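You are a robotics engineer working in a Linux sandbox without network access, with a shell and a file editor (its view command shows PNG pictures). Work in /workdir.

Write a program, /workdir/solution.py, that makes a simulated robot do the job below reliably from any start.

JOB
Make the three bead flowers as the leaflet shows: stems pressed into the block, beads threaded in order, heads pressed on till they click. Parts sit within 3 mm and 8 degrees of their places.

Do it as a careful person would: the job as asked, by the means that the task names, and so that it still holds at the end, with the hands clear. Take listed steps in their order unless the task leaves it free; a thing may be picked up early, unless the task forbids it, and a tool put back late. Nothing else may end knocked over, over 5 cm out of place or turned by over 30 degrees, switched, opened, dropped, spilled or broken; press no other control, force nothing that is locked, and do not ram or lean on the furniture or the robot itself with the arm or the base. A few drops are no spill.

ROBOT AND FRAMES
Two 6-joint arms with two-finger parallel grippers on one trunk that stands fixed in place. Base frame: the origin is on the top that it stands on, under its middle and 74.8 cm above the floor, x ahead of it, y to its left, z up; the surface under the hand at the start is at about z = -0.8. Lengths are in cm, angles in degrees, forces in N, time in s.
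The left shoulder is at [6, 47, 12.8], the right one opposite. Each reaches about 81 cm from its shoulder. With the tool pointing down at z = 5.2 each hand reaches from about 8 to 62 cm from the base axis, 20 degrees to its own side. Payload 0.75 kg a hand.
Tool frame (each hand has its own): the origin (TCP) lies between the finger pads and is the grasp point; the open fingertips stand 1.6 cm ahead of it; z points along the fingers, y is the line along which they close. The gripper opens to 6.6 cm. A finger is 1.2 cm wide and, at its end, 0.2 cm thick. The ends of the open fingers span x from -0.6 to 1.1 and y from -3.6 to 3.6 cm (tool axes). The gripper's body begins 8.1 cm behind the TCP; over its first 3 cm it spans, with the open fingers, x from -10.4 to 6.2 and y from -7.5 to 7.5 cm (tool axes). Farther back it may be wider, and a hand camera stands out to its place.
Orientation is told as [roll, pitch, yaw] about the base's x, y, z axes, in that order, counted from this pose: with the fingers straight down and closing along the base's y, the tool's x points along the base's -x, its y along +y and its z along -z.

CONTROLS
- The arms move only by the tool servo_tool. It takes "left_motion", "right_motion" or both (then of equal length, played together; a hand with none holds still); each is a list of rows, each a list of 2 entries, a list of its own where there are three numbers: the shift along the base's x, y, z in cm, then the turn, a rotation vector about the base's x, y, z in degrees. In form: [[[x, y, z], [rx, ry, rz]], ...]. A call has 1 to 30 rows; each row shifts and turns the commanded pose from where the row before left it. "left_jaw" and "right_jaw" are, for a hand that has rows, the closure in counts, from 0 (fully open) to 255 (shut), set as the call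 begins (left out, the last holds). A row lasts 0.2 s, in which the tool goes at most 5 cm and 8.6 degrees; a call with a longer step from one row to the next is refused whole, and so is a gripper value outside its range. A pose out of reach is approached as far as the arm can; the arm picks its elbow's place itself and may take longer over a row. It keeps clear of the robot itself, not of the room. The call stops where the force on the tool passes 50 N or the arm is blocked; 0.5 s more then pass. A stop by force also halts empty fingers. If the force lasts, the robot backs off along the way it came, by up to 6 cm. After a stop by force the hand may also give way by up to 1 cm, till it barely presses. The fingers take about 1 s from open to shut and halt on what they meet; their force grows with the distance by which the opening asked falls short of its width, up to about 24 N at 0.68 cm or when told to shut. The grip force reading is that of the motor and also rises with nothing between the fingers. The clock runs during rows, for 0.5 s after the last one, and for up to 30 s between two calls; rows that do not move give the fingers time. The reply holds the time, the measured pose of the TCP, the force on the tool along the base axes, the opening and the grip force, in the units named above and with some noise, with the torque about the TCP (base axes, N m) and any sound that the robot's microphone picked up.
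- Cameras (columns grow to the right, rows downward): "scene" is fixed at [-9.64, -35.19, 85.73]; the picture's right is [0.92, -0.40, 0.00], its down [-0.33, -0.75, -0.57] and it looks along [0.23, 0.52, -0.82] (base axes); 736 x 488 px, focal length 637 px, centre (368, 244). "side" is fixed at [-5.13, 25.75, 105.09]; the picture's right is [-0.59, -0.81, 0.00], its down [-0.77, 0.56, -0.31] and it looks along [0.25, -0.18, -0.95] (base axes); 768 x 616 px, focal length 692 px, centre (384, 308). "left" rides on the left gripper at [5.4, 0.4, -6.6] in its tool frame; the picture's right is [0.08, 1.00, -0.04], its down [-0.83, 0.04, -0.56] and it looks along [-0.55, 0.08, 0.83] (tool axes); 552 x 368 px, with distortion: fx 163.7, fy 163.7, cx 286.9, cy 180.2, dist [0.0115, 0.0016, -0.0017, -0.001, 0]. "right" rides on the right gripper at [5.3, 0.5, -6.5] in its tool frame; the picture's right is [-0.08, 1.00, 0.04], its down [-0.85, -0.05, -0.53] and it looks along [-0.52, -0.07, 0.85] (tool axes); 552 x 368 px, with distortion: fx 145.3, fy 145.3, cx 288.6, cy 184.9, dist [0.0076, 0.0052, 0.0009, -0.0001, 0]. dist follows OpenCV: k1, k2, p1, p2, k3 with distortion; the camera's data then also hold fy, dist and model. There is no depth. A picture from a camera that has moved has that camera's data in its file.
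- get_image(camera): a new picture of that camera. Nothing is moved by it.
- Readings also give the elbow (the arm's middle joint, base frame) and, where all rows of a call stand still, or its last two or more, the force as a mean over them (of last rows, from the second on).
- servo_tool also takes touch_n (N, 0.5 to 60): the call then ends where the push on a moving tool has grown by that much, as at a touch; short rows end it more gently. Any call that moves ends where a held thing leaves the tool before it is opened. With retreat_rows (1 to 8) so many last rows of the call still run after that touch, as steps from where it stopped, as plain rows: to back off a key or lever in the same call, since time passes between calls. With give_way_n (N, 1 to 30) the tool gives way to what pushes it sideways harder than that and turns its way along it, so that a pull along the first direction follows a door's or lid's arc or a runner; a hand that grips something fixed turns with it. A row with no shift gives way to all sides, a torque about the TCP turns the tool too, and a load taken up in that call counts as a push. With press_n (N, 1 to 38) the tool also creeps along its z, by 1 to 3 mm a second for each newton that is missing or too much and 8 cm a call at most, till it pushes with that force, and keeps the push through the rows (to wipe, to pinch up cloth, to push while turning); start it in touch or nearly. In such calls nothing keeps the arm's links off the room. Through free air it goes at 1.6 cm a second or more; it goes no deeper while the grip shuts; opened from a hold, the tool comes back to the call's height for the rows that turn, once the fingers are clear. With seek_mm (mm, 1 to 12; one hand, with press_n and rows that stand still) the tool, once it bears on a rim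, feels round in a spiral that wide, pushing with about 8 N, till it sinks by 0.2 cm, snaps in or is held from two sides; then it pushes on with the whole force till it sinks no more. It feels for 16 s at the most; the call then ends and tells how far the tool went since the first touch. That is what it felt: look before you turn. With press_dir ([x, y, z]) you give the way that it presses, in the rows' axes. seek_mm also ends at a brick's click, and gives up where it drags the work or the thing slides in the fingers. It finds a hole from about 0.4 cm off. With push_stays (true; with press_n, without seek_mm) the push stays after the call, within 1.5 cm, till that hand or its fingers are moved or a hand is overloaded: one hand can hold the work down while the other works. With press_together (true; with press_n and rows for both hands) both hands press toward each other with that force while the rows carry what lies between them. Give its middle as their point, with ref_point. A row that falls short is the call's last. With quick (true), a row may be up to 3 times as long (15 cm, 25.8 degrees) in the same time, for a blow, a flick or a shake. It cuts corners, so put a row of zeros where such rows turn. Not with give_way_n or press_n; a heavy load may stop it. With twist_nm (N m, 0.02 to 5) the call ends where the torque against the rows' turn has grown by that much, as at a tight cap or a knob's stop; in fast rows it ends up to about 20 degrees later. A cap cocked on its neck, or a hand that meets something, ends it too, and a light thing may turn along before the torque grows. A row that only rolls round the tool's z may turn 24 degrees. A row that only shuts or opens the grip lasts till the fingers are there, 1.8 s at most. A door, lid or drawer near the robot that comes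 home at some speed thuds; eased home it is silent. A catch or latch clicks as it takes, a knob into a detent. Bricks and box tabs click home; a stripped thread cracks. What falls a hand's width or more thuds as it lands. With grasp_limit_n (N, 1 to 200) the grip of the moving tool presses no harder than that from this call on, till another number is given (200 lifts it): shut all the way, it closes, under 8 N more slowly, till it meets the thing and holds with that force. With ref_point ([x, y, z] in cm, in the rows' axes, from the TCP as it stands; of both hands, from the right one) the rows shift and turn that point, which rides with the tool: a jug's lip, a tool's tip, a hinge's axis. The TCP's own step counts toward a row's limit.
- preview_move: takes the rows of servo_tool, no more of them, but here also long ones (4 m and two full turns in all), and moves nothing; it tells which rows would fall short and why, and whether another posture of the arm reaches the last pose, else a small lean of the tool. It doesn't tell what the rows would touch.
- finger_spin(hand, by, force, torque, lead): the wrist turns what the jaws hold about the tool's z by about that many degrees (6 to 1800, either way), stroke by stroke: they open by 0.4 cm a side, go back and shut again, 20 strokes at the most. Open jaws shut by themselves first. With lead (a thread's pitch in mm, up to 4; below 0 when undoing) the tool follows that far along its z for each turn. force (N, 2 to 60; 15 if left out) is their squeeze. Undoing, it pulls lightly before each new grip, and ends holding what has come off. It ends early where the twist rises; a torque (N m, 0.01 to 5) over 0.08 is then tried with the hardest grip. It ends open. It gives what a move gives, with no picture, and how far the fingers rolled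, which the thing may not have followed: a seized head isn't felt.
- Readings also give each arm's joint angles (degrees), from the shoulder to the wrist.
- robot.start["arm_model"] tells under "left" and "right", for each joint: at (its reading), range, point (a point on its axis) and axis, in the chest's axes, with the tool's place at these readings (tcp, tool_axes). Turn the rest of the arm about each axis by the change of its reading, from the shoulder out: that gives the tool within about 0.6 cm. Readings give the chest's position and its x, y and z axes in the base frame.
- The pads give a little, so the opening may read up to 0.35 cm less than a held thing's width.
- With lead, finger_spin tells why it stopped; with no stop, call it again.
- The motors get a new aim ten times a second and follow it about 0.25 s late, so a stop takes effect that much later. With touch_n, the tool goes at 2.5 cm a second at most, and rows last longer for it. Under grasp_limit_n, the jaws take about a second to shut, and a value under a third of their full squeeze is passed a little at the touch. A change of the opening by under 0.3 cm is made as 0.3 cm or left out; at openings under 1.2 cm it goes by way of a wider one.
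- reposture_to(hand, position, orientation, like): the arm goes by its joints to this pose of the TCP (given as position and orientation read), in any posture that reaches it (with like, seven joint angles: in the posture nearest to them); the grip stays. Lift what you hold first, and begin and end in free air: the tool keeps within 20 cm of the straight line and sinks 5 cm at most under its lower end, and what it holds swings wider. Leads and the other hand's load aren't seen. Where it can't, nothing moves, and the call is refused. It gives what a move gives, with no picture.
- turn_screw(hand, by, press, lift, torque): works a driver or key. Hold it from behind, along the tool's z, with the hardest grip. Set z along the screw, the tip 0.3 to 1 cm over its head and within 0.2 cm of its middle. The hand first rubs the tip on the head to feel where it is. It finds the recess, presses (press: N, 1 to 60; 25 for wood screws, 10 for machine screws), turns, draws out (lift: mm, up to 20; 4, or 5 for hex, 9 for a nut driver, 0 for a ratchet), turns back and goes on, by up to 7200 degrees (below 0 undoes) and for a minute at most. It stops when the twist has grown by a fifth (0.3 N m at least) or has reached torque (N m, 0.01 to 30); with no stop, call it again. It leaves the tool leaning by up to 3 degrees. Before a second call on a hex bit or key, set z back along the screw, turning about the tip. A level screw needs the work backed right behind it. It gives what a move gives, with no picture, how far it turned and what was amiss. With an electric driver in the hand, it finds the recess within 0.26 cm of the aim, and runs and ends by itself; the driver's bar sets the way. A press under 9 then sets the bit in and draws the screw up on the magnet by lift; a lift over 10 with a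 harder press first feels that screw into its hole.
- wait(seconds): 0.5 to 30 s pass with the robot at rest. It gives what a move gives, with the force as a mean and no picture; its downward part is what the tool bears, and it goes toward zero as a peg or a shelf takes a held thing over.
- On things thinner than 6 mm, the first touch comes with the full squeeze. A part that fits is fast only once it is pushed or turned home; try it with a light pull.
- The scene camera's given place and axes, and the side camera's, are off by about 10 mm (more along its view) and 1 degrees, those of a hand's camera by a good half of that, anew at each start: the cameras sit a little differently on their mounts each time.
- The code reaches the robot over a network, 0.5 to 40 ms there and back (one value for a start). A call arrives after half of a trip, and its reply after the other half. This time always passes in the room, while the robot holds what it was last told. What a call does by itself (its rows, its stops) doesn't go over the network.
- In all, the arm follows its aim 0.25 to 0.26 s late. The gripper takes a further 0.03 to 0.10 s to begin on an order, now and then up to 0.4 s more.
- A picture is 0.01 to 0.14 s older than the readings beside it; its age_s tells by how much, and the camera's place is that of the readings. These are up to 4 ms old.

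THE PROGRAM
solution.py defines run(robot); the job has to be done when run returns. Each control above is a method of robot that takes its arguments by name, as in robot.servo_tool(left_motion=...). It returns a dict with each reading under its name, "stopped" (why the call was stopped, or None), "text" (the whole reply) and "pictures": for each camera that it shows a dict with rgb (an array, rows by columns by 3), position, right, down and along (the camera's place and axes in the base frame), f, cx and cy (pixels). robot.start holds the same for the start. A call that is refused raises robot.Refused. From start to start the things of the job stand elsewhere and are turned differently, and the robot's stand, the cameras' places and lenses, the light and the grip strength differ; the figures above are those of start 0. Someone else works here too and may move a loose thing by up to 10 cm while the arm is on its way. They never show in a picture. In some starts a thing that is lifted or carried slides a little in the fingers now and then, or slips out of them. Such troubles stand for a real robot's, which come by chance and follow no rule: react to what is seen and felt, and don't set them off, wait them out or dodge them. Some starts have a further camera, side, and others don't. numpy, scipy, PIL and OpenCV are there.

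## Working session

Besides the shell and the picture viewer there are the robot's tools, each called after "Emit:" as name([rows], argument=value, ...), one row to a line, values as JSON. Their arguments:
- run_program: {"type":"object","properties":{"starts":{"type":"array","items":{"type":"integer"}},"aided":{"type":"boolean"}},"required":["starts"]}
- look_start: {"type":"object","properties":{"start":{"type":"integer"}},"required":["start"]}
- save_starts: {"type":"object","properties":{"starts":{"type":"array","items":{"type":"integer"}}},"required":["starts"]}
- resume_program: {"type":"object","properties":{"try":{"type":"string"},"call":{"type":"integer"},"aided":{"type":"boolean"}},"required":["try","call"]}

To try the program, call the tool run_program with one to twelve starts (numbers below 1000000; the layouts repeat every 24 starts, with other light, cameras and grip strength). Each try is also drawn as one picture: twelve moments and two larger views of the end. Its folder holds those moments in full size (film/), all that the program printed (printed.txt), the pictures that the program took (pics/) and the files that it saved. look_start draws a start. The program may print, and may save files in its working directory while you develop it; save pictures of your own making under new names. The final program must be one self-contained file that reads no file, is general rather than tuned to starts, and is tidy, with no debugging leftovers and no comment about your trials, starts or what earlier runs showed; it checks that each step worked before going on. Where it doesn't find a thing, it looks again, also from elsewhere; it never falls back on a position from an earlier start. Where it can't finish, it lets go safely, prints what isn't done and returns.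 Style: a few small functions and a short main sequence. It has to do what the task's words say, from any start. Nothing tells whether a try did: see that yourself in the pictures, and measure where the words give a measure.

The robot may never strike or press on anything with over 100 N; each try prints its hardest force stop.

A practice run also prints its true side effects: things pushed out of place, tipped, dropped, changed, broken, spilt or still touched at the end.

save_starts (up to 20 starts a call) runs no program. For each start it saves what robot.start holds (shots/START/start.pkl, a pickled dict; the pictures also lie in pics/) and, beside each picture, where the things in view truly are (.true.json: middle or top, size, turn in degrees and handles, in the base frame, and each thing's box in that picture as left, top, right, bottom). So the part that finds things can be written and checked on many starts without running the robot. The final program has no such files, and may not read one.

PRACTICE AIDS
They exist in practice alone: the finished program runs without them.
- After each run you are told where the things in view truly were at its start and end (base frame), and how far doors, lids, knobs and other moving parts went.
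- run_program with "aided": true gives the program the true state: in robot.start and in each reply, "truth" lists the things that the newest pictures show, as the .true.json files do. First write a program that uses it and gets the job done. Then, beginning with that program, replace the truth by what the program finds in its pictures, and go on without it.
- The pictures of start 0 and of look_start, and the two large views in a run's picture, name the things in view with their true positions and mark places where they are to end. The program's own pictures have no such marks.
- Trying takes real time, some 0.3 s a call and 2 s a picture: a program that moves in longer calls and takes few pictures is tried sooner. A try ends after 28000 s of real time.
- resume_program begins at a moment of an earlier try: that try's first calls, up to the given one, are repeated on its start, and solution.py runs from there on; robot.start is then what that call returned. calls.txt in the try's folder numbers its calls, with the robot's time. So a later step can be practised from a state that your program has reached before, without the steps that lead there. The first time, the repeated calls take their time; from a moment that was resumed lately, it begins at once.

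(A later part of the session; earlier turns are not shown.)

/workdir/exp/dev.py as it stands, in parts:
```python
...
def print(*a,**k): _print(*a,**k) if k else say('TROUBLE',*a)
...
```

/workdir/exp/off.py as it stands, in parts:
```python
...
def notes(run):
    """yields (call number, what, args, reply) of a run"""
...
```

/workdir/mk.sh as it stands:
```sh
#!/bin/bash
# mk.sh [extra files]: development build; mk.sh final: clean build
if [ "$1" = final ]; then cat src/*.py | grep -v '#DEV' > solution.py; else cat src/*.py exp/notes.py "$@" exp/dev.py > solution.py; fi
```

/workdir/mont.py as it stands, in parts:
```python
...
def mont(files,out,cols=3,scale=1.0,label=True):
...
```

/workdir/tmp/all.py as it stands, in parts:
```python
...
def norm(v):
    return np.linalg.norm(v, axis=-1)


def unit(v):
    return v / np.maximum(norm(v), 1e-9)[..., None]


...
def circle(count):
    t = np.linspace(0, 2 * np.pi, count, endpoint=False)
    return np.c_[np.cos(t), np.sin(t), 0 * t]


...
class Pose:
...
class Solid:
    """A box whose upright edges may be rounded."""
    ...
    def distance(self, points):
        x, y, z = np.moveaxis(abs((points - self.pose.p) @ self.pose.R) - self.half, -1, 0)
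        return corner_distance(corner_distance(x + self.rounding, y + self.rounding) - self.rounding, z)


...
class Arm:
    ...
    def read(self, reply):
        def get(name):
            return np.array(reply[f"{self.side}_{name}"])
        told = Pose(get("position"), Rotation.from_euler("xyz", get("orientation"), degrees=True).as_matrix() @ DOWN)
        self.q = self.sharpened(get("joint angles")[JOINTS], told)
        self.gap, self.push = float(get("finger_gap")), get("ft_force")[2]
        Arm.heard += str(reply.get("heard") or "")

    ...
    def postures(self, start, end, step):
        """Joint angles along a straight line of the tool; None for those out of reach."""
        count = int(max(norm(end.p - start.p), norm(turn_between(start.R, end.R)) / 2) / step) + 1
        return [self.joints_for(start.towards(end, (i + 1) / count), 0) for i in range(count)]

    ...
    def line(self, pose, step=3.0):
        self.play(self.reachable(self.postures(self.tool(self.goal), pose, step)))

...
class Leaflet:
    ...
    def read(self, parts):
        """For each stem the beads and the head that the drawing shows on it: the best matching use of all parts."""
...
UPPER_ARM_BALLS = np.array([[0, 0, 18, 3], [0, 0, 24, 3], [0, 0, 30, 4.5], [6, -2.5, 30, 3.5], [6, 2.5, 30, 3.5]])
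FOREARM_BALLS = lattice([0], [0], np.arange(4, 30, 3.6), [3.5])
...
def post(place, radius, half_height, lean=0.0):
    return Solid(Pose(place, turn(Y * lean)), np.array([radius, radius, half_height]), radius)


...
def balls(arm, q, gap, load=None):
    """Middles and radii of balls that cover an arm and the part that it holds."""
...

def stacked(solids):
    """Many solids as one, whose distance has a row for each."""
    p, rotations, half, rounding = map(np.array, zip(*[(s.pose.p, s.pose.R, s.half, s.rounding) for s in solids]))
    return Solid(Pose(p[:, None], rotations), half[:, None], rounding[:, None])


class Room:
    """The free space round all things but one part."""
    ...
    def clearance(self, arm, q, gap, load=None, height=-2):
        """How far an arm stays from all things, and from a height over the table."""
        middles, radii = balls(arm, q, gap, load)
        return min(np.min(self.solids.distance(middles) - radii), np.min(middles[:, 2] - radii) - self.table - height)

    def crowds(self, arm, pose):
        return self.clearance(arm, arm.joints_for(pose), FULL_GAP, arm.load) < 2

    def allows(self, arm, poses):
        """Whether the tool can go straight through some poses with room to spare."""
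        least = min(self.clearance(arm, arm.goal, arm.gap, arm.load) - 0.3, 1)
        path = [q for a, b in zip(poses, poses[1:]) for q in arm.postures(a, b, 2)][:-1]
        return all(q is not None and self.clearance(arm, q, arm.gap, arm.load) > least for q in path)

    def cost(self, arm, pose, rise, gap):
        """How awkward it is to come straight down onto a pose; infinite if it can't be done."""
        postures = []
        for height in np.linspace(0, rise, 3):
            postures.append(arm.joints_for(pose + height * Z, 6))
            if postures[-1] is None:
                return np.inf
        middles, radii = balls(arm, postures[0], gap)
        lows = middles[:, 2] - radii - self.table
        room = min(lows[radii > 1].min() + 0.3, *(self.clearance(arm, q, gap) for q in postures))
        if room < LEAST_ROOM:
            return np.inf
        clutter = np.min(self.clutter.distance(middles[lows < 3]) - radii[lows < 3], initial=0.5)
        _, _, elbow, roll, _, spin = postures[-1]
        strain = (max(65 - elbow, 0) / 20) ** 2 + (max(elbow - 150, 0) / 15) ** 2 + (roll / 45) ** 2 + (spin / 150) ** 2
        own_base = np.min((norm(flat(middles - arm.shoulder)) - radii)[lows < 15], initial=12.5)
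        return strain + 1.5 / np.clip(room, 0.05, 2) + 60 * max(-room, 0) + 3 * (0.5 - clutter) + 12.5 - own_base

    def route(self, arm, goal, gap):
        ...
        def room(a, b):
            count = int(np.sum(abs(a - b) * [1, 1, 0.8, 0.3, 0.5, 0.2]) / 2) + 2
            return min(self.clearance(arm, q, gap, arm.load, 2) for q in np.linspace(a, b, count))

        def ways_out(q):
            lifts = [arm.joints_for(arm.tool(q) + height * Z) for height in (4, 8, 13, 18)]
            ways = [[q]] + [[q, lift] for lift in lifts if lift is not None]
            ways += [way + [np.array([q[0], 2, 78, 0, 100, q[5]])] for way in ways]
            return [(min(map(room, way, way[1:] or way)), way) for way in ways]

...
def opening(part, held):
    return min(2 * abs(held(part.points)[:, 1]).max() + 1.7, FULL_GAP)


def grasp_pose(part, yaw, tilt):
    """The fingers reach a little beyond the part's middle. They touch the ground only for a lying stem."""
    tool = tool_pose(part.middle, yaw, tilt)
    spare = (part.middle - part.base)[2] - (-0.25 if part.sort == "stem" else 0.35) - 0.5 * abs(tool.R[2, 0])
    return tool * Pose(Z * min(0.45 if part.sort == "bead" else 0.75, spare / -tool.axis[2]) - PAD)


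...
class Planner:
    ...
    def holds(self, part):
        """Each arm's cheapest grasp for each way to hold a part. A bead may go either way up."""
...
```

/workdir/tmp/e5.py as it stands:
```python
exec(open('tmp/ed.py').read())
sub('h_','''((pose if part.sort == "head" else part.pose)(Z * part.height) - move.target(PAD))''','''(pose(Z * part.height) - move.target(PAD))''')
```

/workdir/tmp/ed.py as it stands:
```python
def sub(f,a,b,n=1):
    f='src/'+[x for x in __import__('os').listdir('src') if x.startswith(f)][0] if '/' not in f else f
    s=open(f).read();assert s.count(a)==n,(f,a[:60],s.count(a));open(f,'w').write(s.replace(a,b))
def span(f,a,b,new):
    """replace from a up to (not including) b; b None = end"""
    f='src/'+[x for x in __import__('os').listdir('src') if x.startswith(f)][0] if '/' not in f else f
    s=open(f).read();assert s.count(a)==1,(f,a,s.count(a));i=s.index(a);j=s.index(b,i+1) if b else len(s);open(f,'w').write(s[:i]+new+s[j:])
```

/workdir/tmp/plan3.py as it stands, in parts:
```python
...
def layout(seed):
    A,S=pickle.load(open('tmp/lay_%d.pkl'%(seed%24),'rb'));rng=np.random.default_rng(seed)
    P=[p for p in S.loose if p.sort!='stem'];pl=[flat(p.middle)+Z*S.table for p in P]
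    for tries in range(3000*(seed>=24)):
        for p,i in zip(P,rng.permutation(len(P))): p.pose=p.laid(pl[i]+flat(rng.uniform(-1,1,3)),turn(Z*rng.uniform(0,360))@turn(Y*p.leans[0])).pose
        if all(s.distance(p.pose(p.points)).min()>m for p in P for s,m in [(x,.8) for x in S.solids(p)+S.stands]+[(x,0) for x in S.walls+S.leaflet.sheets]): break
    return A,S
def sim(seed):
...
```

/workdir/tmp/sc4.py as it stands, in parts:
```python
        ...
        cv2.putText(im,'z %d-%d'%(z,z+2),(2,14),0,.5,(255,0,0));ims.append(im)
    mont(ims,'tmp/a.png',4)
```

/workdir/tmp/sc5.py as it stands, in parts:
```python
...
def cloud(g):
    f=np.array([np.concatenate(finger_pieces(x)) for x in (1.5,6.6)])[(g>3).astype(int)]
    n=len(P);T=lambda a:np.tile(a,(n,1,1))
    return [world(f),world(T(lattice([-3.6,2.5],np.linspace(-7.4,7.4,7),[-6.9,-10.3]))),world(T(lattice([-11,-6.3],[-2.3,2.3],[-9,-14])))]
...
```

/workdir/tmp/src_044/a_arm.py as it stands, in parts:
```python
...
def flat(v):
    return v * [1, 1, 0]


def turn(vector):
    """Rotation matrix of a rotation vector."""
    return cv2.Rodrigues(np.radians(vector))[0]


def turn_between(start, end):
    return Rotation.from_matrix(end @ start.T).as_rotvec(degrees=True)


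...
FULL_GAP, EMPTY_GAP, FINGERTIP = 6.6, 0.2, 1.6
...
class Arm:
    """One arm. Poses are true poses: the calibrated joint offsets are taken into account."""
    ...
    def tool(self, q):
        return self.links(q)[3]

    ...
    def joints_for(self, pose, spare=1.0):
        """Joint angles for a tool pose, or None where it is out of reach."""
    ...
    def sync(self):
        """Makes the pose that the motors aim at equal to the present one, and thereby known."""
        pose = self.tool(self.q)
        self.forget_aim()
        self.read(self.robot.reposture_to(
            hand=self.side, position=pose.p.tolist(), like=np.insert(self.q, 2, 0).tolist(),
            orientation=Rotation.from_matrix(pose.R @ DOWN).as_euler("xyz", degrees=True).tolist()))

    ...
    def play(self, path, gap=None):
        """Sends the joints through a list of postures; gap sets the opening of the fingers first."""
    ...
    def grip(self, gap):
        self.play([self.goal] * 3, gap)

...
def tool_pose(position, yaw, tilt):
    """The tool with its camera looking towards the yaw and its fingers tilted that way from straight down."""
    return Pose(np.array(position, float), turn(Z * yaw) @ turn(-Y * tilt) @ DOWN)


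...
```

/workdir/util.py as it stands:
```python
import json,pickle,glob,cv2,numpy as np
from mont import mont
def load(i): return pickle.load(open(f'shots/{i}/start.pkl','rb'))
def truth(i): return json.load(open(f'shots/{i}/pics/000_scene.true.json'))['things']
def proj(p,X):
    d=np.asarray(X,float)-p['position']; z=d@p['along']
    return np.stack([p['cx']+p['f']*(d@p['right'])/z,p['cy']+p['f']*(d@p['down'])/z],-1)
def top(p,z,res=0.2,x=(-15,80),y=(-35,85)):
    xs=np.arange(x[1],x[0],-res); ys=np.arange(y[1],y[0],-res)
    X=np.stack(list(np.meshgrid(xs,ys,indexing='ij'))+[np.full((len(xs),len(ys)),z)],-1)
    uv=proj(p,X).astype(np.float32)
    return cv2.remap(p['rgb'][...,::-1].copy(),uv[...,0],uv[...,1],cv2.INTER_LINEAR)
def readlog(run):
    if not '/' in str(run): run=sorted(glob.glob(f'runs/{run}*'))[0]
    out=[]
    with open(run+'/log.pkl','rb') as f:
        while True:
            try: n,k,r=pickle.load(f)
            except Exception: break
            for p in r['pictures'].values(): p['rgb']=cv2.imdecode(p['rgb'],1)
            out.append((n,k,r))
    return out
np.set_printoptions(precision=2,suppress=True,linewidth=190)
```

```bash
cd /workdir && export OMP_NUM_THREADS=1 OPENBLAS_NUM_THREADS=1 && cat > tmp/sc6.py <<'EOF'
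exec(open('tmp/sc5.py').read().split('for nm,g in')[0])
C=cloud(gaps);v=[12.34,11.55,10.11,7.95,-.84,-1.55,-1.41]
E=np.array([Solid(Pose(-6*X),np.array([v[0]+6,v[1],v[2]]),v[3]).distance(c).min(1)-m for c,m in zip(C,v[4:])]);e=E.min(0)
for i in np.flatnonzero(bad&(e>1))[::2]: print(E[:,i].round(1),P[i].round(0),Q[i].round(0),gaps[i])
EOF
python tmp/sc6.py
```

```text
3816 332
[ 1.9  1.4 10.8] [17. 15.  5.] [-19. -16. 149. -33.  49. 106.] 6.6
[ 4.9 11.1 18.2] [ 9. -4. 16.] [ -81.  -64.  154.   32.  115. -124.] 6.6
[2.7 4.5 4.1] [ -5. -19.   8.] [ 95. -35. 153.  11.  47. 145.] 6.6
[3.4 8.6 5.4] [ 9. -4. 14.] [-72. -60. 157.  31. 108.  55.] 6.6
[ 2.   2.4 12.7] [  2. -17.  -0.] [ 89.  -6. 150.  -8.  47. -22.] 6.6
[ 1.4  9.3 13.7] [  7. -14.  11.] [ 85. -11. 133. -17.  91. -24.] 6.6
[2.8 1.4 3.9] [10. 19. -0.] [-68.  -7. 150.   9.  34. 119.] 6.6
[ 1.2  7.5 12. ] [ 14. -10.   9.] [ 42. -27. 143.  -5.  67. -46.] 6.6
[ 4.9 11.8 18.3] [10.  2. 16.] [ -82.  -52.  148.   28.  102. -122.] 6.6
[ 7.4 12.8 19.7] [17. -9. 16.] [ 40. -46. 143. -15.  65.  41.] 6.6
[ 1.8  2.1 10. ] [ 5. 16.  1.] [-70. -29. 164.  -6.  30.  16.] 6.6
[4.2 4.1 2. ] [19. -9.  9.] [ 13. -41. 158.  24.  38. 136.] 6.6
[1.1 3.4 8.5] [ -4. -16.   5.] [104. -27. 152.   0.  55. -42.] 1.5
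[ 1.6  8.8 14.9] [  3. -10.  13.] [  32.  -38.  148.   20.   93. -140.] 1.5
[ 4.5 12.3 14.3] [10. -3. 15.] [  5. -39. 140.   7.  95.  22.] 1.5
[2.  1.7 3.3] [ 13. -15.   5.] [ 34. -22. 151.  20.  48.  93.] 1.5
[ 1.7  2.6 10.7] [ 16. -11.   8.] [ -5. -43. 166.  55.  49. -98.] 1.5
[6. 6. 5.] [11. 20. 10.] [-41. -27. 145. -27.  55. -98.] 1.5
[3.5 1.3 8.4] [18. -2.  3.] [-21.  -5. 146.  29.  61.  36.] 1.5
[1.6 2.6 3.6] [  2. -15.   5.] [ 80. -36. 158.   2.  51. 167.] 1.5
[ 7.5  7.1 16.4] [ -5. -22.   3.] [103. -16. 150.  -0.  36.   2.] 1.5
[ 1.9 10.1 15.1] [  8. -10.  13.] [ 44. -62. 153.   6.  71. -18.] 1.5
[ 2.5  8.1 15.7] [ 9. 10. 14.] [-125.  -50.  157.   39.   96. -122.] 1.5
[1.4 4.4 7.6] [10. 13.  5.] [ -80.   -6.  142.   22.   73. -153.] 1.5
```

```bash
cd /workdir && cat > exp/e_prev.py <<'EOF'


def run(robot):
    import pickle
    arm = Arm(robot, "left"); arm.sync(); rng = np.random.default_rng(1); out = []
    arm.play([arm.joints_for(tool_pose([34, 40, 20], 0, 0))], FULL_GAP)
    for gap in (6.6, 4.4, 2.2):
        arm.grip(gap)
        for call in range(330):
            az, z, yaw, tilt = rng.uniform(-115, 65), rng.choice([rng.uniform(0, 3), rng.uniform(0, 3), rng.uniform(3, 11)]), rng.uniform(-160, 160), rng.uniform(-35, 35)
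            poses = [tool_pose(flat(arm.shoulder) + turn(Z * az) @ [r, 0, z], az + yaw, tilt) for r in [28, 25.5, 24, 23, *np.arange(22.2, 9.3, -0.5)]]
            poses = list(itertools.takewhile(lambda p: arm.joints_for(p, 0.5) is not None, poses))
            if len(poses) < 5: continue
            chain = [arm.tool(arm.aim)] + poses
            rows = [[(b.p - a.p).tolist(), turn_between(a.R, b.R).tolist()] for a, b in zip(chain, chain[1:])]
            try: r = robot.preview_move(left_motion=rows)
            except robot.Refused as e: print(e); continue
            out.append((gap, [(p.p, p.R) for p in poses], r["text"]))
        pickle.dump(out, open("prev.pkl", "wb"))
EOF
cat src/a_arm.py exp/e_prev.py > solution.py
```

```text
(no output)
```

Emit:
run_program(starts=[195], aided=true)

```text
start 195: the program ran to its end; ended at 14 s after 991 calls; force stops 0; side effects: none; picture: runs/046_start195/film.png
truly, at the start (base frame, cm): flower block middle [36.2, 21.4, 0.9], turned 168.0 degrees; round bead middle [40.3, 40.3, 0.3], turned 8.0 degrees; disc bead middle [18.4, 3.7, -0.2], turned -74.0 degrees; round bead middle [46.2, -1.4, 0.3], turned 96.0 degrees; cube bead middle [37.3, -7.8, 0.2], turned 119.0 degrees; round bead middle [26.2, 11.4, 0.3], turned 149.0 degrees; barrel bead middle [10.8, -5.4, 0.5], turned 93.0 degrees; disc bead middle [18.2, 60.7, -0.2], turned -39.0 degrees; round bead middle [23.9, 40.8, 0.3], turned 11.0 degrees; barrel bead middle [7.5, 29.3, 0.5], turned 154.0 degrees; round bead middle [17.2, 13.1, 0.3], turned 142.0 degrees; cube bead middle [38.7, 12.4, 0.2], turned 10.0 degrees; round bead middle [30.9, 33.0, 0.3], turned -64.0 degrees; short stem middle [29.8, 55.5, 4.6], turned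 -80.0 degrees; forget-me-not head middle [36.4, 47.1, 0.7], turned -136.0 degrees; long stem middle [41.2, 61.9, 7.1], turned -60.0 degrees
truly, at the end (base frame, cm): flower block middle [36.2, 21.4, 0.9], turned 168.0 degrees; round bead middle [40.3, 40.3, 0.3], turned 8.0 degrees; disc bead middle [18.4, 3.7, -0.2], turned -74.0 degrees; round bead middle [46.2, -1.4, 0.3], turned 96.0 degrees; cube bead middle [37.3, -7.8, 0.2], turned 119.0 degrees; round bead middle [26.2, 11.4, 0.3], turned 149.0 degrees; barrel bead middle [10.8, -5.4, 0.5], turned 93.0 degrees; disc bead middle [18.2, 60.7, -0.2], turned -39.0 degrees; round bead middle [23.9, 40.8, 0.3], turned 11.0 degrees; barrel bead middle [7.5, 29.3, 0.5], turned 154.0 degrees; round bead middle [17.2, 13.1, 0.3], turned 142.0 degrees; cube bead middle [38.7, 12.4, 0.2], turned 10.0 degrees; round bead middle [30.9, 33.0, 0.3], turned -64.0 degrees; short stem middle [29.8, 55.5, 4.6], turned -80.0 degrees; forget-me-not head middle [36.4, 47.1, 0.7], turned -136.0 degrees; long stem middle [41.2, 61.9, 7.1], turned -60.0 degrees
```

```bash
cd /workdir && export OMP_NUM_THREADS=1 OPENBLAS_NUM_THREADS=1 && cat > tmp/sc7.py <<'EOF'
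exec(open('exp/off.py').read())
from scipy.optimize import least_squares
class Rb: start=load(0)
arm=Arm(Rb,'left');D=[]
for gap,poses,text in pickle.load(open('runs/046_start195/prev.pkl','rb')):
    m=re.search(r'\(row (\d+): the arm would meet.*?short by ([\d.]+) cm and ([\d.]+)',text)
    if m and int(m.group(1))>2 and float(m.group(3))<1:
        i=int(m.group(1))-1;p,R=poses[i];D.append((gap,Pose(p+unit(poses[i-1][0]-p)*float(m.group(2)),R)))
gaps=np.array([d[0] for d in D]);P=np.array([d[1].p-flat(arm.shoulder) for d in D]);R=np.array([d[1].R for d in D]);Q=np.array([arm.joints_for(d[1],0) for d in D])
k=len(UPPER_ARM_BALLS)+len(FOREARM_BALLS)
def B(g): b=[balls(arm,q,x) for q,x in zip(Q,g)];return np.array([m[k:]-flat(arm.shoulder) for m,_ in b]),b[0][1][k:]
if len(sys.argv)>1:
  print(len(D))
  for nm,g in (('gap',gaps),('open',gaps*0+6.6),('shut',gaps*0)):
    M,r=B(g);grp=np.r_[[0]*10,[1]*3,2,2,3,3,[4]*20]
    def d(v): return Solid(Pose(-6*X),np.array([v[0]+6,v[1],v[2]]),v[3]).distance(M)-r-np.r_[v[4:8],0][grp]
    s=least_squares(lambda v:np.r_[d(v).min(1),.1*v[4:]],[11,10,8,5,0,0,0,0],loss='soft_l1',f_scale=.3);e=d(s.x)
    print(nm,s.x,np.percentile(e.min(1),[1,5,25,50,75,95,99]),np.bincount(grp[e.argmin(1)]))
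EOF
python tmp/sc7.py v
```

```text
875
gap [11.02 10.38  8.49  8.88 -0.49  0.   -1.07 -0.65] [-1.16 -0.72 -0.27 -0.01  0.26  0.62  0.91] [282   0  59  17 517]
open [10.49  9.91  8.25  8.29  0.04  0.   -0.65 -0.11] [-1.8  -1.19 -0.37  0.    0.33  0.87  1.39] [272   0  72  20 511]
shut [11.93 11.28  9.32 10.02 -1.35 -0.52 -1.99 -1.67] [-1.63 -1.2  -0.4  -0.03  0.36  1.42  2.07] [362   5  48  19 441]
```

```bash
cd /workdir && export OMP_NUM_THREADS=1 OPENBLAS_NUM_THREADS=1 && cat > tmp/sc8.py <<'EOF'
exec(open('tmp/sc7.py').read())
M,r=B(gaps);grp=np.r_[[0]*10,[1]*3,2,2,3,3,[4]*20]
e=post(0*Z,11,8.5).distance(M)-r-np.array([-.5,0,-1.07,-.65,0])[grp];j=e.argmin(1);m=M[np.arange(len(M)),j];e=e.min(1)
az=np.degrees(np.arctan2(m[:,1],m[:,0]));loc=np.einsum('nij,ni->nj',R,-unit(flat(m)));la=np.degrees(np.arctan2(abs(loc[:,1]),loc[:,0]))
ims=[]
for x,lo,hi,nm in ((az,-130,100,'heading -130..100'),(m[:,2],-2,14,'z -2..14'),(la,0,180,'side 0..180')):
    im=np.full((260,430,3),255,np.uint8)
    for y in(-1,0,1): cv2.line(im,(0,130-70*y),(430,130-70*y),(200,200,200))
    for a,b,g in zip(x,e,grp[j]): cv2.circle(im,(int((a-lo)/(hi-lo)*430),int(130-70*b)),2,[(0,0,255),(0,0,0),(0,160,0),(255,0,255),(255,0,0)][g],-1)
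    cv2.putText(im,nm,(2,14),0,.5,(0,0,0));ims.append(im)
mont(ims,'tmp/a.png',3)
EOF
python tmp/sc8.py
```

```text
(no output)
```

View /workdir/tmp/a.png

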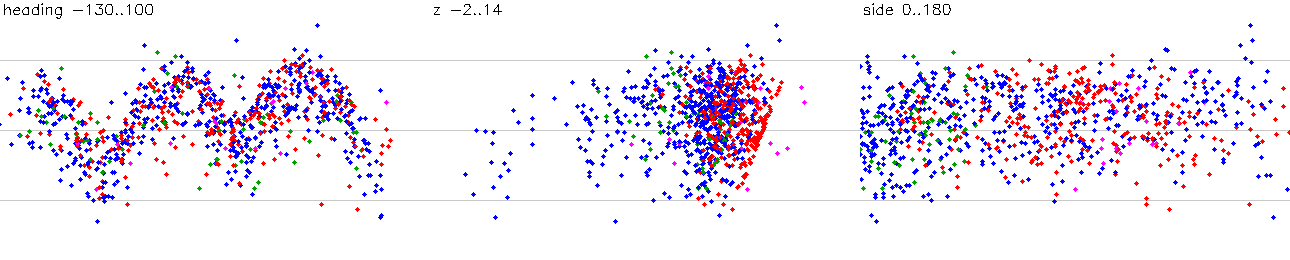

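```bash
cd /workdir && export OMP_NUM_THREADS=1 OPENBLAS_NUM_THREADS=1 && cat > tmp/sc9.py <<'EOF'
exec(open('exp/off.py').read())
for n,w,get,L in notes('044_start195'):
    if w=='move' and n==280: B,part,mv=get();break
arm=B.arms[0];room=Room(B.scene,B.arms,part);print(arm.offsets,part.middle,[w.distance(part.middle) for w in B.scene.walls],B.scene.rack.distance(part.middle))
k=len(UPPER_ARM_BALLS)+len(FOREARM_BALLS);grp=np.r_[[0]*10,[1]*3,2,2,3,3,[4]*20]
for yaw in range(-180,180,15):
    s=''
    for tilt in range(-30,41,10):
        g=grasp_pose(part,yaw,tilt);q=arm.joints_for(g,1)
        if q is None: s+='      -     ';continue
        gap=opening(part,g.inv*part.pose);m,r=balls(arm,q-arm.offsets,gap)
        d=(post(flat(arm.shoulder),11.5,8.5).distance(m[k:])-r[k:]-np.array([-.5,0,-1.07,-.65,0])[grp]).min()
        c=min(room.clearance(arm,arm.joints_for(g+h*Z,-9),gap) for h in (0,3,6));s+=' %4.1f/%4.1f%s '%(c,d,' ' if all(arm.joints_for(g+h*Z,6) is not None for h in (0,3,6)) else '*')
    if s.strip(' -'): print('%4d'%yaw,s)
EOF
python tmp/sc9.py
```

```text
[-0.26 -0.31  0.72 -0.67  1.04 -2.61] [17.41 60.73 -0.39] [np.float64(50.094449499872695), np.float64(6.299999999999997)] 7.457340975466366
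-180  -2.5/-2.9   -2.4/-1.9   -2.2/-1.1   -2.0/-0.0   -1.8/ 1.3   -1.6/ 2.6   -1.4/ 4.1   -1.2/ 4.7  
-165  -2.0/-4.2   -1.8/-2.7   -1.5/-0.8   -1.8/ 0.8   -2.1/ 2.5   -2.3/ 4.0   -2.6/ 5.2   -2.8/ 5.5* 
-150  -5.6/-4.9   -3.4/-2.7   -2.0/-0.8   -1.5/ 0.8   -2.2/ 2.3   -2.9/ 3.8*       -           -     
-135  -6.6/-5.0*  -5.3/-2.7*       -           -           -           -           -           -     
-120  -6.0/-4.9*  -4.8/-2.7   -3.2/-0.7   -1.3/ 0.9   -1.3/ 2.3*  -3.4/ 3.9*  -6.2/ 5.7*  -8.8/ 6.4* 
-105  -4.5/-4.9   -3.4/-2.6   -1.4/-0.7   -0.6/ 0.9   -1.9/ 2.5   -4.3/ 4.2   -7.5/ 5.6   -10.5/ 5.8  
 -90  -2.1/-3.2   -0.9/-2.1    0.2/-1.3   -1.0/ 0.1   -2.5/ 1.7   -4.7/ 3.3   -8.2/ 4.6   -11.3/ 5.3  
 -75  -1.4/-3.2   -0.8/-2.1    0.1/-1.3   -1.1/-0.4   -2.5/ 0.7   -4.7/ 2.0   -8.1/ 3.3   -11.2/ 4.3  
 -60  -0.0/-1.9    0.2/-1.7    0.4/-1.2   -0.8/-0.5   -2.1/ 0.2   -4.2/ 0.9   -7.3/ 1.7   -10.2/ 2.7  
 -45  -0.0/-0.4    0.2/-0.6    0.4/-0.4   -0.1/-0.2   -1.4/ 0.0   -3.2/ 0.2   -5.9/ 0.5   -8.4/ 0.9  
 -30   0.1/ 1.4    0.0/ 0.7    0.0/ 0.2   -1.0/-0.2   -2.0/-0.5   -3.0/-0.8   -4.0/-0.7   -5.8/-0.6  
 -15   0.2/ 3.0   -0.3/ 2.2   -1.0/ 1.2   -1.6/ 0.3   -2.2/-0.5   -2.8/-1.3   -3.4/-2.1   -3.9/-2.3  
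   0  -1.3/ 4.0   -1.4/ 3.4   -1.6/ 2.6   -1.8/ 1.2   -2.0/-0.1   -2.2/-1.3   -2.4/-2.1   -2.5/-3.1  
  15  -2.8/ 5.1   -2.6/ 4.4   -2.3/ 3.2   -2.1/ 2.1   -1.8/ 0.9   -1.5/-0.8   -1.2/-2.0   -2.0/-3.1  
  30  -4.1/ 6.0   -3.5/ 4.3   -2.9/ 2.6   -2.2/ 1.2   -1.5/-0.0   -0.8/-1.1   -1.9/-1.9        -     
  45  -6.4/ 6.0   -5.5/ 4.2   -4.4/ 2.4   -3.0/ 0.7   -1.6/-0.7   -0.6/-1.9   -3.3/-3.0*       -     
  60  -9.0/ 6.0   -7.8/ 4.2   -6.4/ 2.4   -4.7/ 0.8   -2.7/-0.6   -0.6/-1.8   -3.0/-2.9*       -     
  75  -10.8/ 5.6   -9.4/ 4.4   -7.8/ 2.8   -5.8/ 1.4   -3.6/ 0.2   -1.1/-0.8   -1.3/-2.3   -2.8/-3.5* 
  90  -11.7/ 4.6   -10.2/ 3.9   -8.4/ 2.9   -6.3/ 1.5   -4.0/-0.1   -1.4/-1.5   -0.9/-2.4   -2.1/-3.5  
 105  -11.6/ 3.7   -10.2/ 3.0   -8.4/ 1.7   -6.3/ 0.5   -3.9/-0.7   -1.4/-1.6   -0.8/-2.4   -1.4/-3.5  
 120  -10.5/ 2.5   -9.2/ 1.5   -7.6/ 0.7   -5.6/-0.1   -3.5/-0.8   -1.1/-1.5   -0.0/-1.8   -0.3/-1.9  
 135  -8.6/ 0.8   -7.5/ 0.3   -6.1/-0.0   -4.4/-0.2   -2.6/-0.4   -0.5/-0.4   -0.0/-0.6   -0.7/-0.5  
 150  -5.9/-0.8   -5.0/-0.8   -4.0/-0.8   -2.7/-0.5   -1.3/-0.1    0.0/ 0.2    0.1/ 0.7   -1.0/ 1.4  
 165  -3.9/-2.3   -3.4/-1.9   -2.8/-1.2   -2.2/-0.5   -1.6/ 0.4   -0.9/ 1.3   -0.3/ 2.3   -1.0/ 3.5  
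```

```bash
cd /workdir && export OMP_NUM_THREADS=1 OPENBLAS_NUM_THREADS=1 && python - <<'EOF'
exec(open('tmp/ed.py').read())
sub('g_','''def stacked(solids):''','''def leeway(arm, q, gap):
    """How far a hand stays outside the zone round its arm's base that the robot does not let it enter."""
    middles, radii = balls(arm, q - arm.offsets, gap)
    return np.min(post(flat(arm.shoulder), 11.5, 8.5).distance(middles) - radii + 0.5 * (radii > 2))


def stacked(solids):''')
sub('g_','''    def crowds(self, arm, pose):
        return self.clearance(arm, arm.joints_for(pose), FULL_GAP, arm.load) < 2
''','''    def spare(self, arm, q, gap, height=-2):
        """How much room an arm has in passing, with what it holds."""
        return min(self.clearance(arm, q, gap, arm.load, height), leeway(arm, q, gap) + 0.3)

    def crowds(self, arm, pose):
        return self.spare(arm, arm.joints_for(pose), FULL_GAP) < 2
''')
sub('g_','''min(self.clearance(arm, arm.goal, arm.gap, arm.load) - 0.3, 1)''','''min(self.spare(arm, arm.goal, arm.gap) - 0.3, 1)''')
sub('g_','''self.clearance(arm, q, arm.gap, arm.load) > least''','''self.spare(arm, q, arm.gap) > least''')
sub('g_','''min(self.clearance(arm, q, gap, arm.load, 2) for q''','''min(self.spare(arm, q, gap, 2) for q''')
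sub('g_','''        own_base = np.min((norm(flat(middles - arm.shoulder)) - radii)[lows < 15], initial=12.5)
        return strain + 1.5 / np.clip(room, 0.05, 2) + 60 * max(-room, 0) + 3 * (0.5 - clutter) + 12.5 - own_base
''','''        barred = 10 * max(1.2 - leeway(arm, postures[0], gap), 0) ** 2
        return strain + barred + 1.5 / np.clip(room, 0.05, 2) + 60 * max(-room, 0) + 3 * (0.5 - clutter)
''')
EOF
cat tmp/plan3.py; grep -B6 "own way" runs/044_start198/out.txt | grep "MOVE\|see\|!!" | cut -c1-150
```

```text
"""plan3.py seed0 seed1 step: plan-only test; seeds < 24 are the layouts as they are, others shuffled"""
exec(open('exp/off.py').read())
say=note=lambda *a:None
def layout(seed):
    A,S=pickle.load(open('tmp/lay_%d.pkl'%(seed%24),'rb'));rng=np.random.default_rng(seed)
    P=[p for p in S.loose if p.sort!='stem'];pl=[flat(p.middle)+Z*S.table for p in P]
    for tries in range(3000*(seed>=24)):
        for p,i in zip(P,rng.permutation(len(P))): p.pose=p.laid(pl[i]+flat(rng.uniform(-1,1,3)),turn(Z*rng.uniform(0,360))@turn(Y*p.leans[0])).pose
        if all(s.distance(p.pose(p.points)).min()>m for p in P for s,m in [(x,.8) for x in S.solids(p)+S.stands]+[(x,0) for x in S.walls+S.leaflet.sheets]): break
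    return A,S
def sim(seed):
    A,S=layout(seed);t=time.time();out=[];B=object.__new__(Builder);B.scene,B.arms=S,A
    for a in A: a.goal=a.joints
    def step(part):
        p,m=B.plan(part,[]);a=m.arm;gap=opening(p,m.held);room=Room(S,A,p);f=S.flower_of(p)
        r1=room.route(a,a.joints_for(m.grasp+HOVER*Z),gap);a.goal=r1[-1];a.load=p.at(m.held)
        try: r2=room.route(a,a.joints_for(m.target+(f.depth+4 if m.mounts else HOVER)*Z),gap);a.goal=r2[-1]
        finally: a.load=None
        p.pose=m.target*m.held
        if m.mounts: f.add(p.pose,True)
        c=min(room.clearance(a,a.joints_for(x),gap) for x in(m.grasp,m.target))
        if m.mounts and p.sort!='bead':
            pc=Planner(S,A,p).press().cost if S.to_do else 0
            if pc>15: out.append('PRESS %s %.0f'%(p,pc))
        return '%s%s%.0f'%('' if p is part else 'nb-',a.side[0],m.cost)+('(%.2f)'%c if c<.15 else '')
    for p in [p for p in S.loose if p.sort!='stem']+[None]+S.to_do:
        if p is None: out.append('|');continue
        o=[];at=p.middle[:2].round().tolist()
        try:
            if '|' not in out:
                if hemmed_in(S,A,p): o=['early',step(p)]
            else:
                while p in S.to_do:
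                    o.append(step(p))
                    if len(o)>6: raise Failed('loop')
        except Failed as e:
            o.append('FAIL '+str(e)[:12])
            if '|' in out: S.flower_of(p).add(p.pose,True)
        o=' '.join(o)
        if '(' in o or 'FAIL' in o or o.count(' ')>1: out.append(p.colour[:3]+p.sort[0]+str(at)+' '+o)
    print(seed,seed%24,'%.0fs'%(time.time()-t),'; '.join(o for o in out if o!='|'),flush=True)
if __name__=='__main__' and len(sys.argv)>3:
    for seed in range(*map(int,sys.argv[1:4])): sim(seed)
[682 691s] MOVE yellow bead left mount 8.58 [10.56 34.41  2.08] -10 -> [29.24 16.16 14.15] -10
[689 699s]    see 3 moved [ 0.02  0.   -0.14] lean 0.06 cert 0.76 err [nan nan nan] None
[690 700s]    !! ["left hand out of reach, approached as far as the arm can: row 2 (row 2: the arm would meet the robot's body; short by 1.6 cm and 0.
```

```bash
cd /workdir && export OMP_NUM_THREADS=1 OPENBLAS_NUM_THREADS=1 && python - <<'EOF'
s=open('tmp/plan3.py').read()
s=s.replace("""+('(%.2f)'%c if c<.15 else '')""","""+('(%.2f)'%c if c<.15 else '')+('(lee %.1f)'%lee if lee<.7 else '')""").replace("        if m.mounts and p.sort!='bead':","        lee=min(leeway(a,a.joints_for(x+h*Z),gap) for x in(m.grasp,m.target) for h in(0,2,4,6))\n        if m.mounts and p.sort!='bead':")
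s=s.replace("def layout(seed):\n","def layout(seed):\n    if 120<=seed<1000 and os.environ.get('REAL'):\n        B=next(g for n,w,g,L in notes(sorted(r for r in glob.glob('runs/*_start%d'%seed) if os.path.exists(r+'/notes.pkl'))[0]) if w=='scene')()[0];return B.arms,B.scene\n")
s=s.replace("    print(seed,seed%24","    if len(out)>1: print(seed,seed%24")
open('tmp/plan3.py','w').write(s)
EOF
(REAL=1 timeout 560 python tmp/plan3.py 180 204 2 > tmp/o1.txt 2>&1 & REAL=1 timeout 560 python tmp/plan3.py 181 204 2 > tmp/o2.txt 2>&1; wait); cat tmp/o1.txt tmp/o2.txt | cut -c1-330
```

```text
180 12 22s redh[18.0, 18.0] l11 l13 l3
182 14 15s greb[19.0, 50.0] l11(lee 0.6)
192 0 21s redh[23.0, 13.0] l12 l13 l3
194 2 22s redh[40.0, -5.0] r12 r13 l3
200 8 22s redh[22.0, 38.0] l11 l13 l3
185 17 24s redh[11.0, 28.0] l10 l12 l3
```

```bash
cd /workdir && export OMP_NUM_THREADS=1 OPENBLAS_NUM_THREADS=1 && sed "s/if c<.15 else/if c<.45 else/; s/if lee<.7 else/if lee<1.1 or c<.45 else/" tmp/plan3.py > tmp/plan4.py; (for s in 147 171 195 198; do REAL=1 python tmp/plan4.py $s $((s+1)) 1; done > tmp/o1.txt 2>&1 & for s in 142 166 190 174; do REAL=1 python tmp/plan4.py $s $((s+1)) 1; done > tmp/o2.txt 2>&1; wait); cat tmp/o1.txt tmp/o2.txt | cut -c1-400
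```

```text
147 3 18s orab[17.0, 61.0] l18(0.16)(lee 2.8)
171 3 18s orab[17.0, 61.0] l16(0.21)(lee 3.0)
195 3 18s orab[17.0, 61.0] l14(0.24)(lee 3.0)
198 6 23s yelb[11.0, 35.0] l10(lee 0.7); redh[33.0, 26.0] l16(0.42)(lee 15.8) l3
142 22 18s greb[17.0, 37.0] early l12(0.24)(lee 1.2); teab[6.0, 31.0] l4(lee 0.8)
166 22 19s greb[17.0, 37.0] early l9(lee 1.0); teab[6.0, 31.0] l4(lee 0.8)
190 22 19s greb[17.0, 37.0] early l9(lee 0.9); teab[6.0, 31.0] l4(lee 0.9)
174 6 20s yelb[11.0, 35.0] l9(lee 1.0); redh[33.0, 26.0] l17(0.38)(lee 15.8) l3
```

```bash
cd /workdir && export OMP_NUM_THREADS=1 OPENBLAS_NUM_THREADS=1 && (timeout 570 python tmp/plan3.py 24 72 2 > tmp/o1.txt 2>&1 & timeout 570 python tmp/plan3.py 25 72 2 > tmp/o2.txt 2>&1; wait); cat tmp/o1.txt tmp/o2.txt | grep "(\|FAIL" | cut -c1-250
```

```text
30 6 19s greb[11.0, 36.0] l67(-0.28)(lee 0.1)
46 22 22s greb[17.0, 38.0] early l22(0.13)(lee 0.5); redh[12.0, 33.0] l13 l12 l3
70 22 22s pinb[17.0, 38.0] l26(lee 0.2)
43 19 18s redh[67.0, 26.0] FAIL no free way 
```

```bash
cd /workdir && export OMP_NUM_THREADS=1 OPENBLAS_NUM_THREADS=1 && cat > tmp/x.py <<'EOF'
exec(open('tmp/plan3.py').read())
_r=Room.route
def route(s,arm,goal,gap):
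    try: return _r(s,arm,goal,gap)
    except Failed:
        for q in (arm.goal,goal):
            t=arm.tool(q);print(q,t.p,t.axis,arm.load,[(round(s.clearance(arm,x,gap,arm.load,2),2),round(leeway(arm,x,gap),1)) if x is not None else None for x in [arm.joints_for(t+h*Z) for h in(0,2,4,8,13,18)]])
        raise
Room.route=route
sim(43)
EOF
python tmp/x.py
```

```text
[  66.98  -14.48  110.02    8.37   89.95 -123.43] [13.59 21.73 20.75] [-0.17  0.03 -0.98] None [(np.float64(1.86), np.float64(16.1)), (np.float64(1.76), np.float64(17.5)), (np.float64(1.76), np.float64(19.0)), (np.float64(2.09), np.float64(19.3)), (np.float64(3.13), np.float64(19.5)), None]
[  7.89  56.32  36.87  38.44  73.65 105.03] [66.78 26.56  7.49] [ 0.16 -0.62 -0.77] None [(np.float64(2.06), np.float64(12.1)), (np.float64(2.06), np.float64(12.1)), (np.float64(2.06), np.float64(12.0)), None, None, None]
43 19 20s redh[67.0, 26.0] FAIL no free way 
```

```bash
cd /workdir && export OMP_NUM_THREADS=1 OPENBLAS_NUM_THREADS=1 && python - <<'EOF'
exec(open('tmp/ed.py').read())
sub('g_','''            lifts = [arm.joints_for(arm.tool(q) + height * Z) for height in (4, 8, 13, 18)]
''','''            tool = arm.tool(q)
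            inward = unit(flat(arm.shoulder - tool.p))
            lifts = [arm.joints_for(tool + shift) for shift in (4 * Z, 8 * Z, 13 * Z, 18 * Z, 10 * inward + 7 * Z)]
''')
EOF
python tmp/x.py | cut -c1-200; (timeout 500 python tmp/plan3.py 1000 1060 2 > tmp/o1.txt 2>&1 & timeout 500 python tmp/plan3.py 1001 1060 2 > tmp/o2.txt 2>&1; wait); cat tmp/o1.txt tmp/o2.txt | grep "(\|FAIL" | cut -c1-250; tail -qn1 tmp/o1.txt tmp/o2.txt | cut -c1-20
```

```text
1022 14 23s whib[18.0, 50.0] l26(lee -0.1)
1028 20 29s bluh[10.0, 34.0] l9(lee 0.6); redh[51.0, 17.0] l13 l12 l3
1035 3 27s whib[18.0, 61.0] l8(lee 0.7); redh[23.0, 42.0] l11 l12 l3
1038 6 32s redh[12.0
1043 11 25s redh[38.
```

```bash
cd /workdir && ./mk.sh && python -c "import ast;ast.parse(open('solution.py').read())" && cp -r src tmp/src_047
```

```text
(no output)
```

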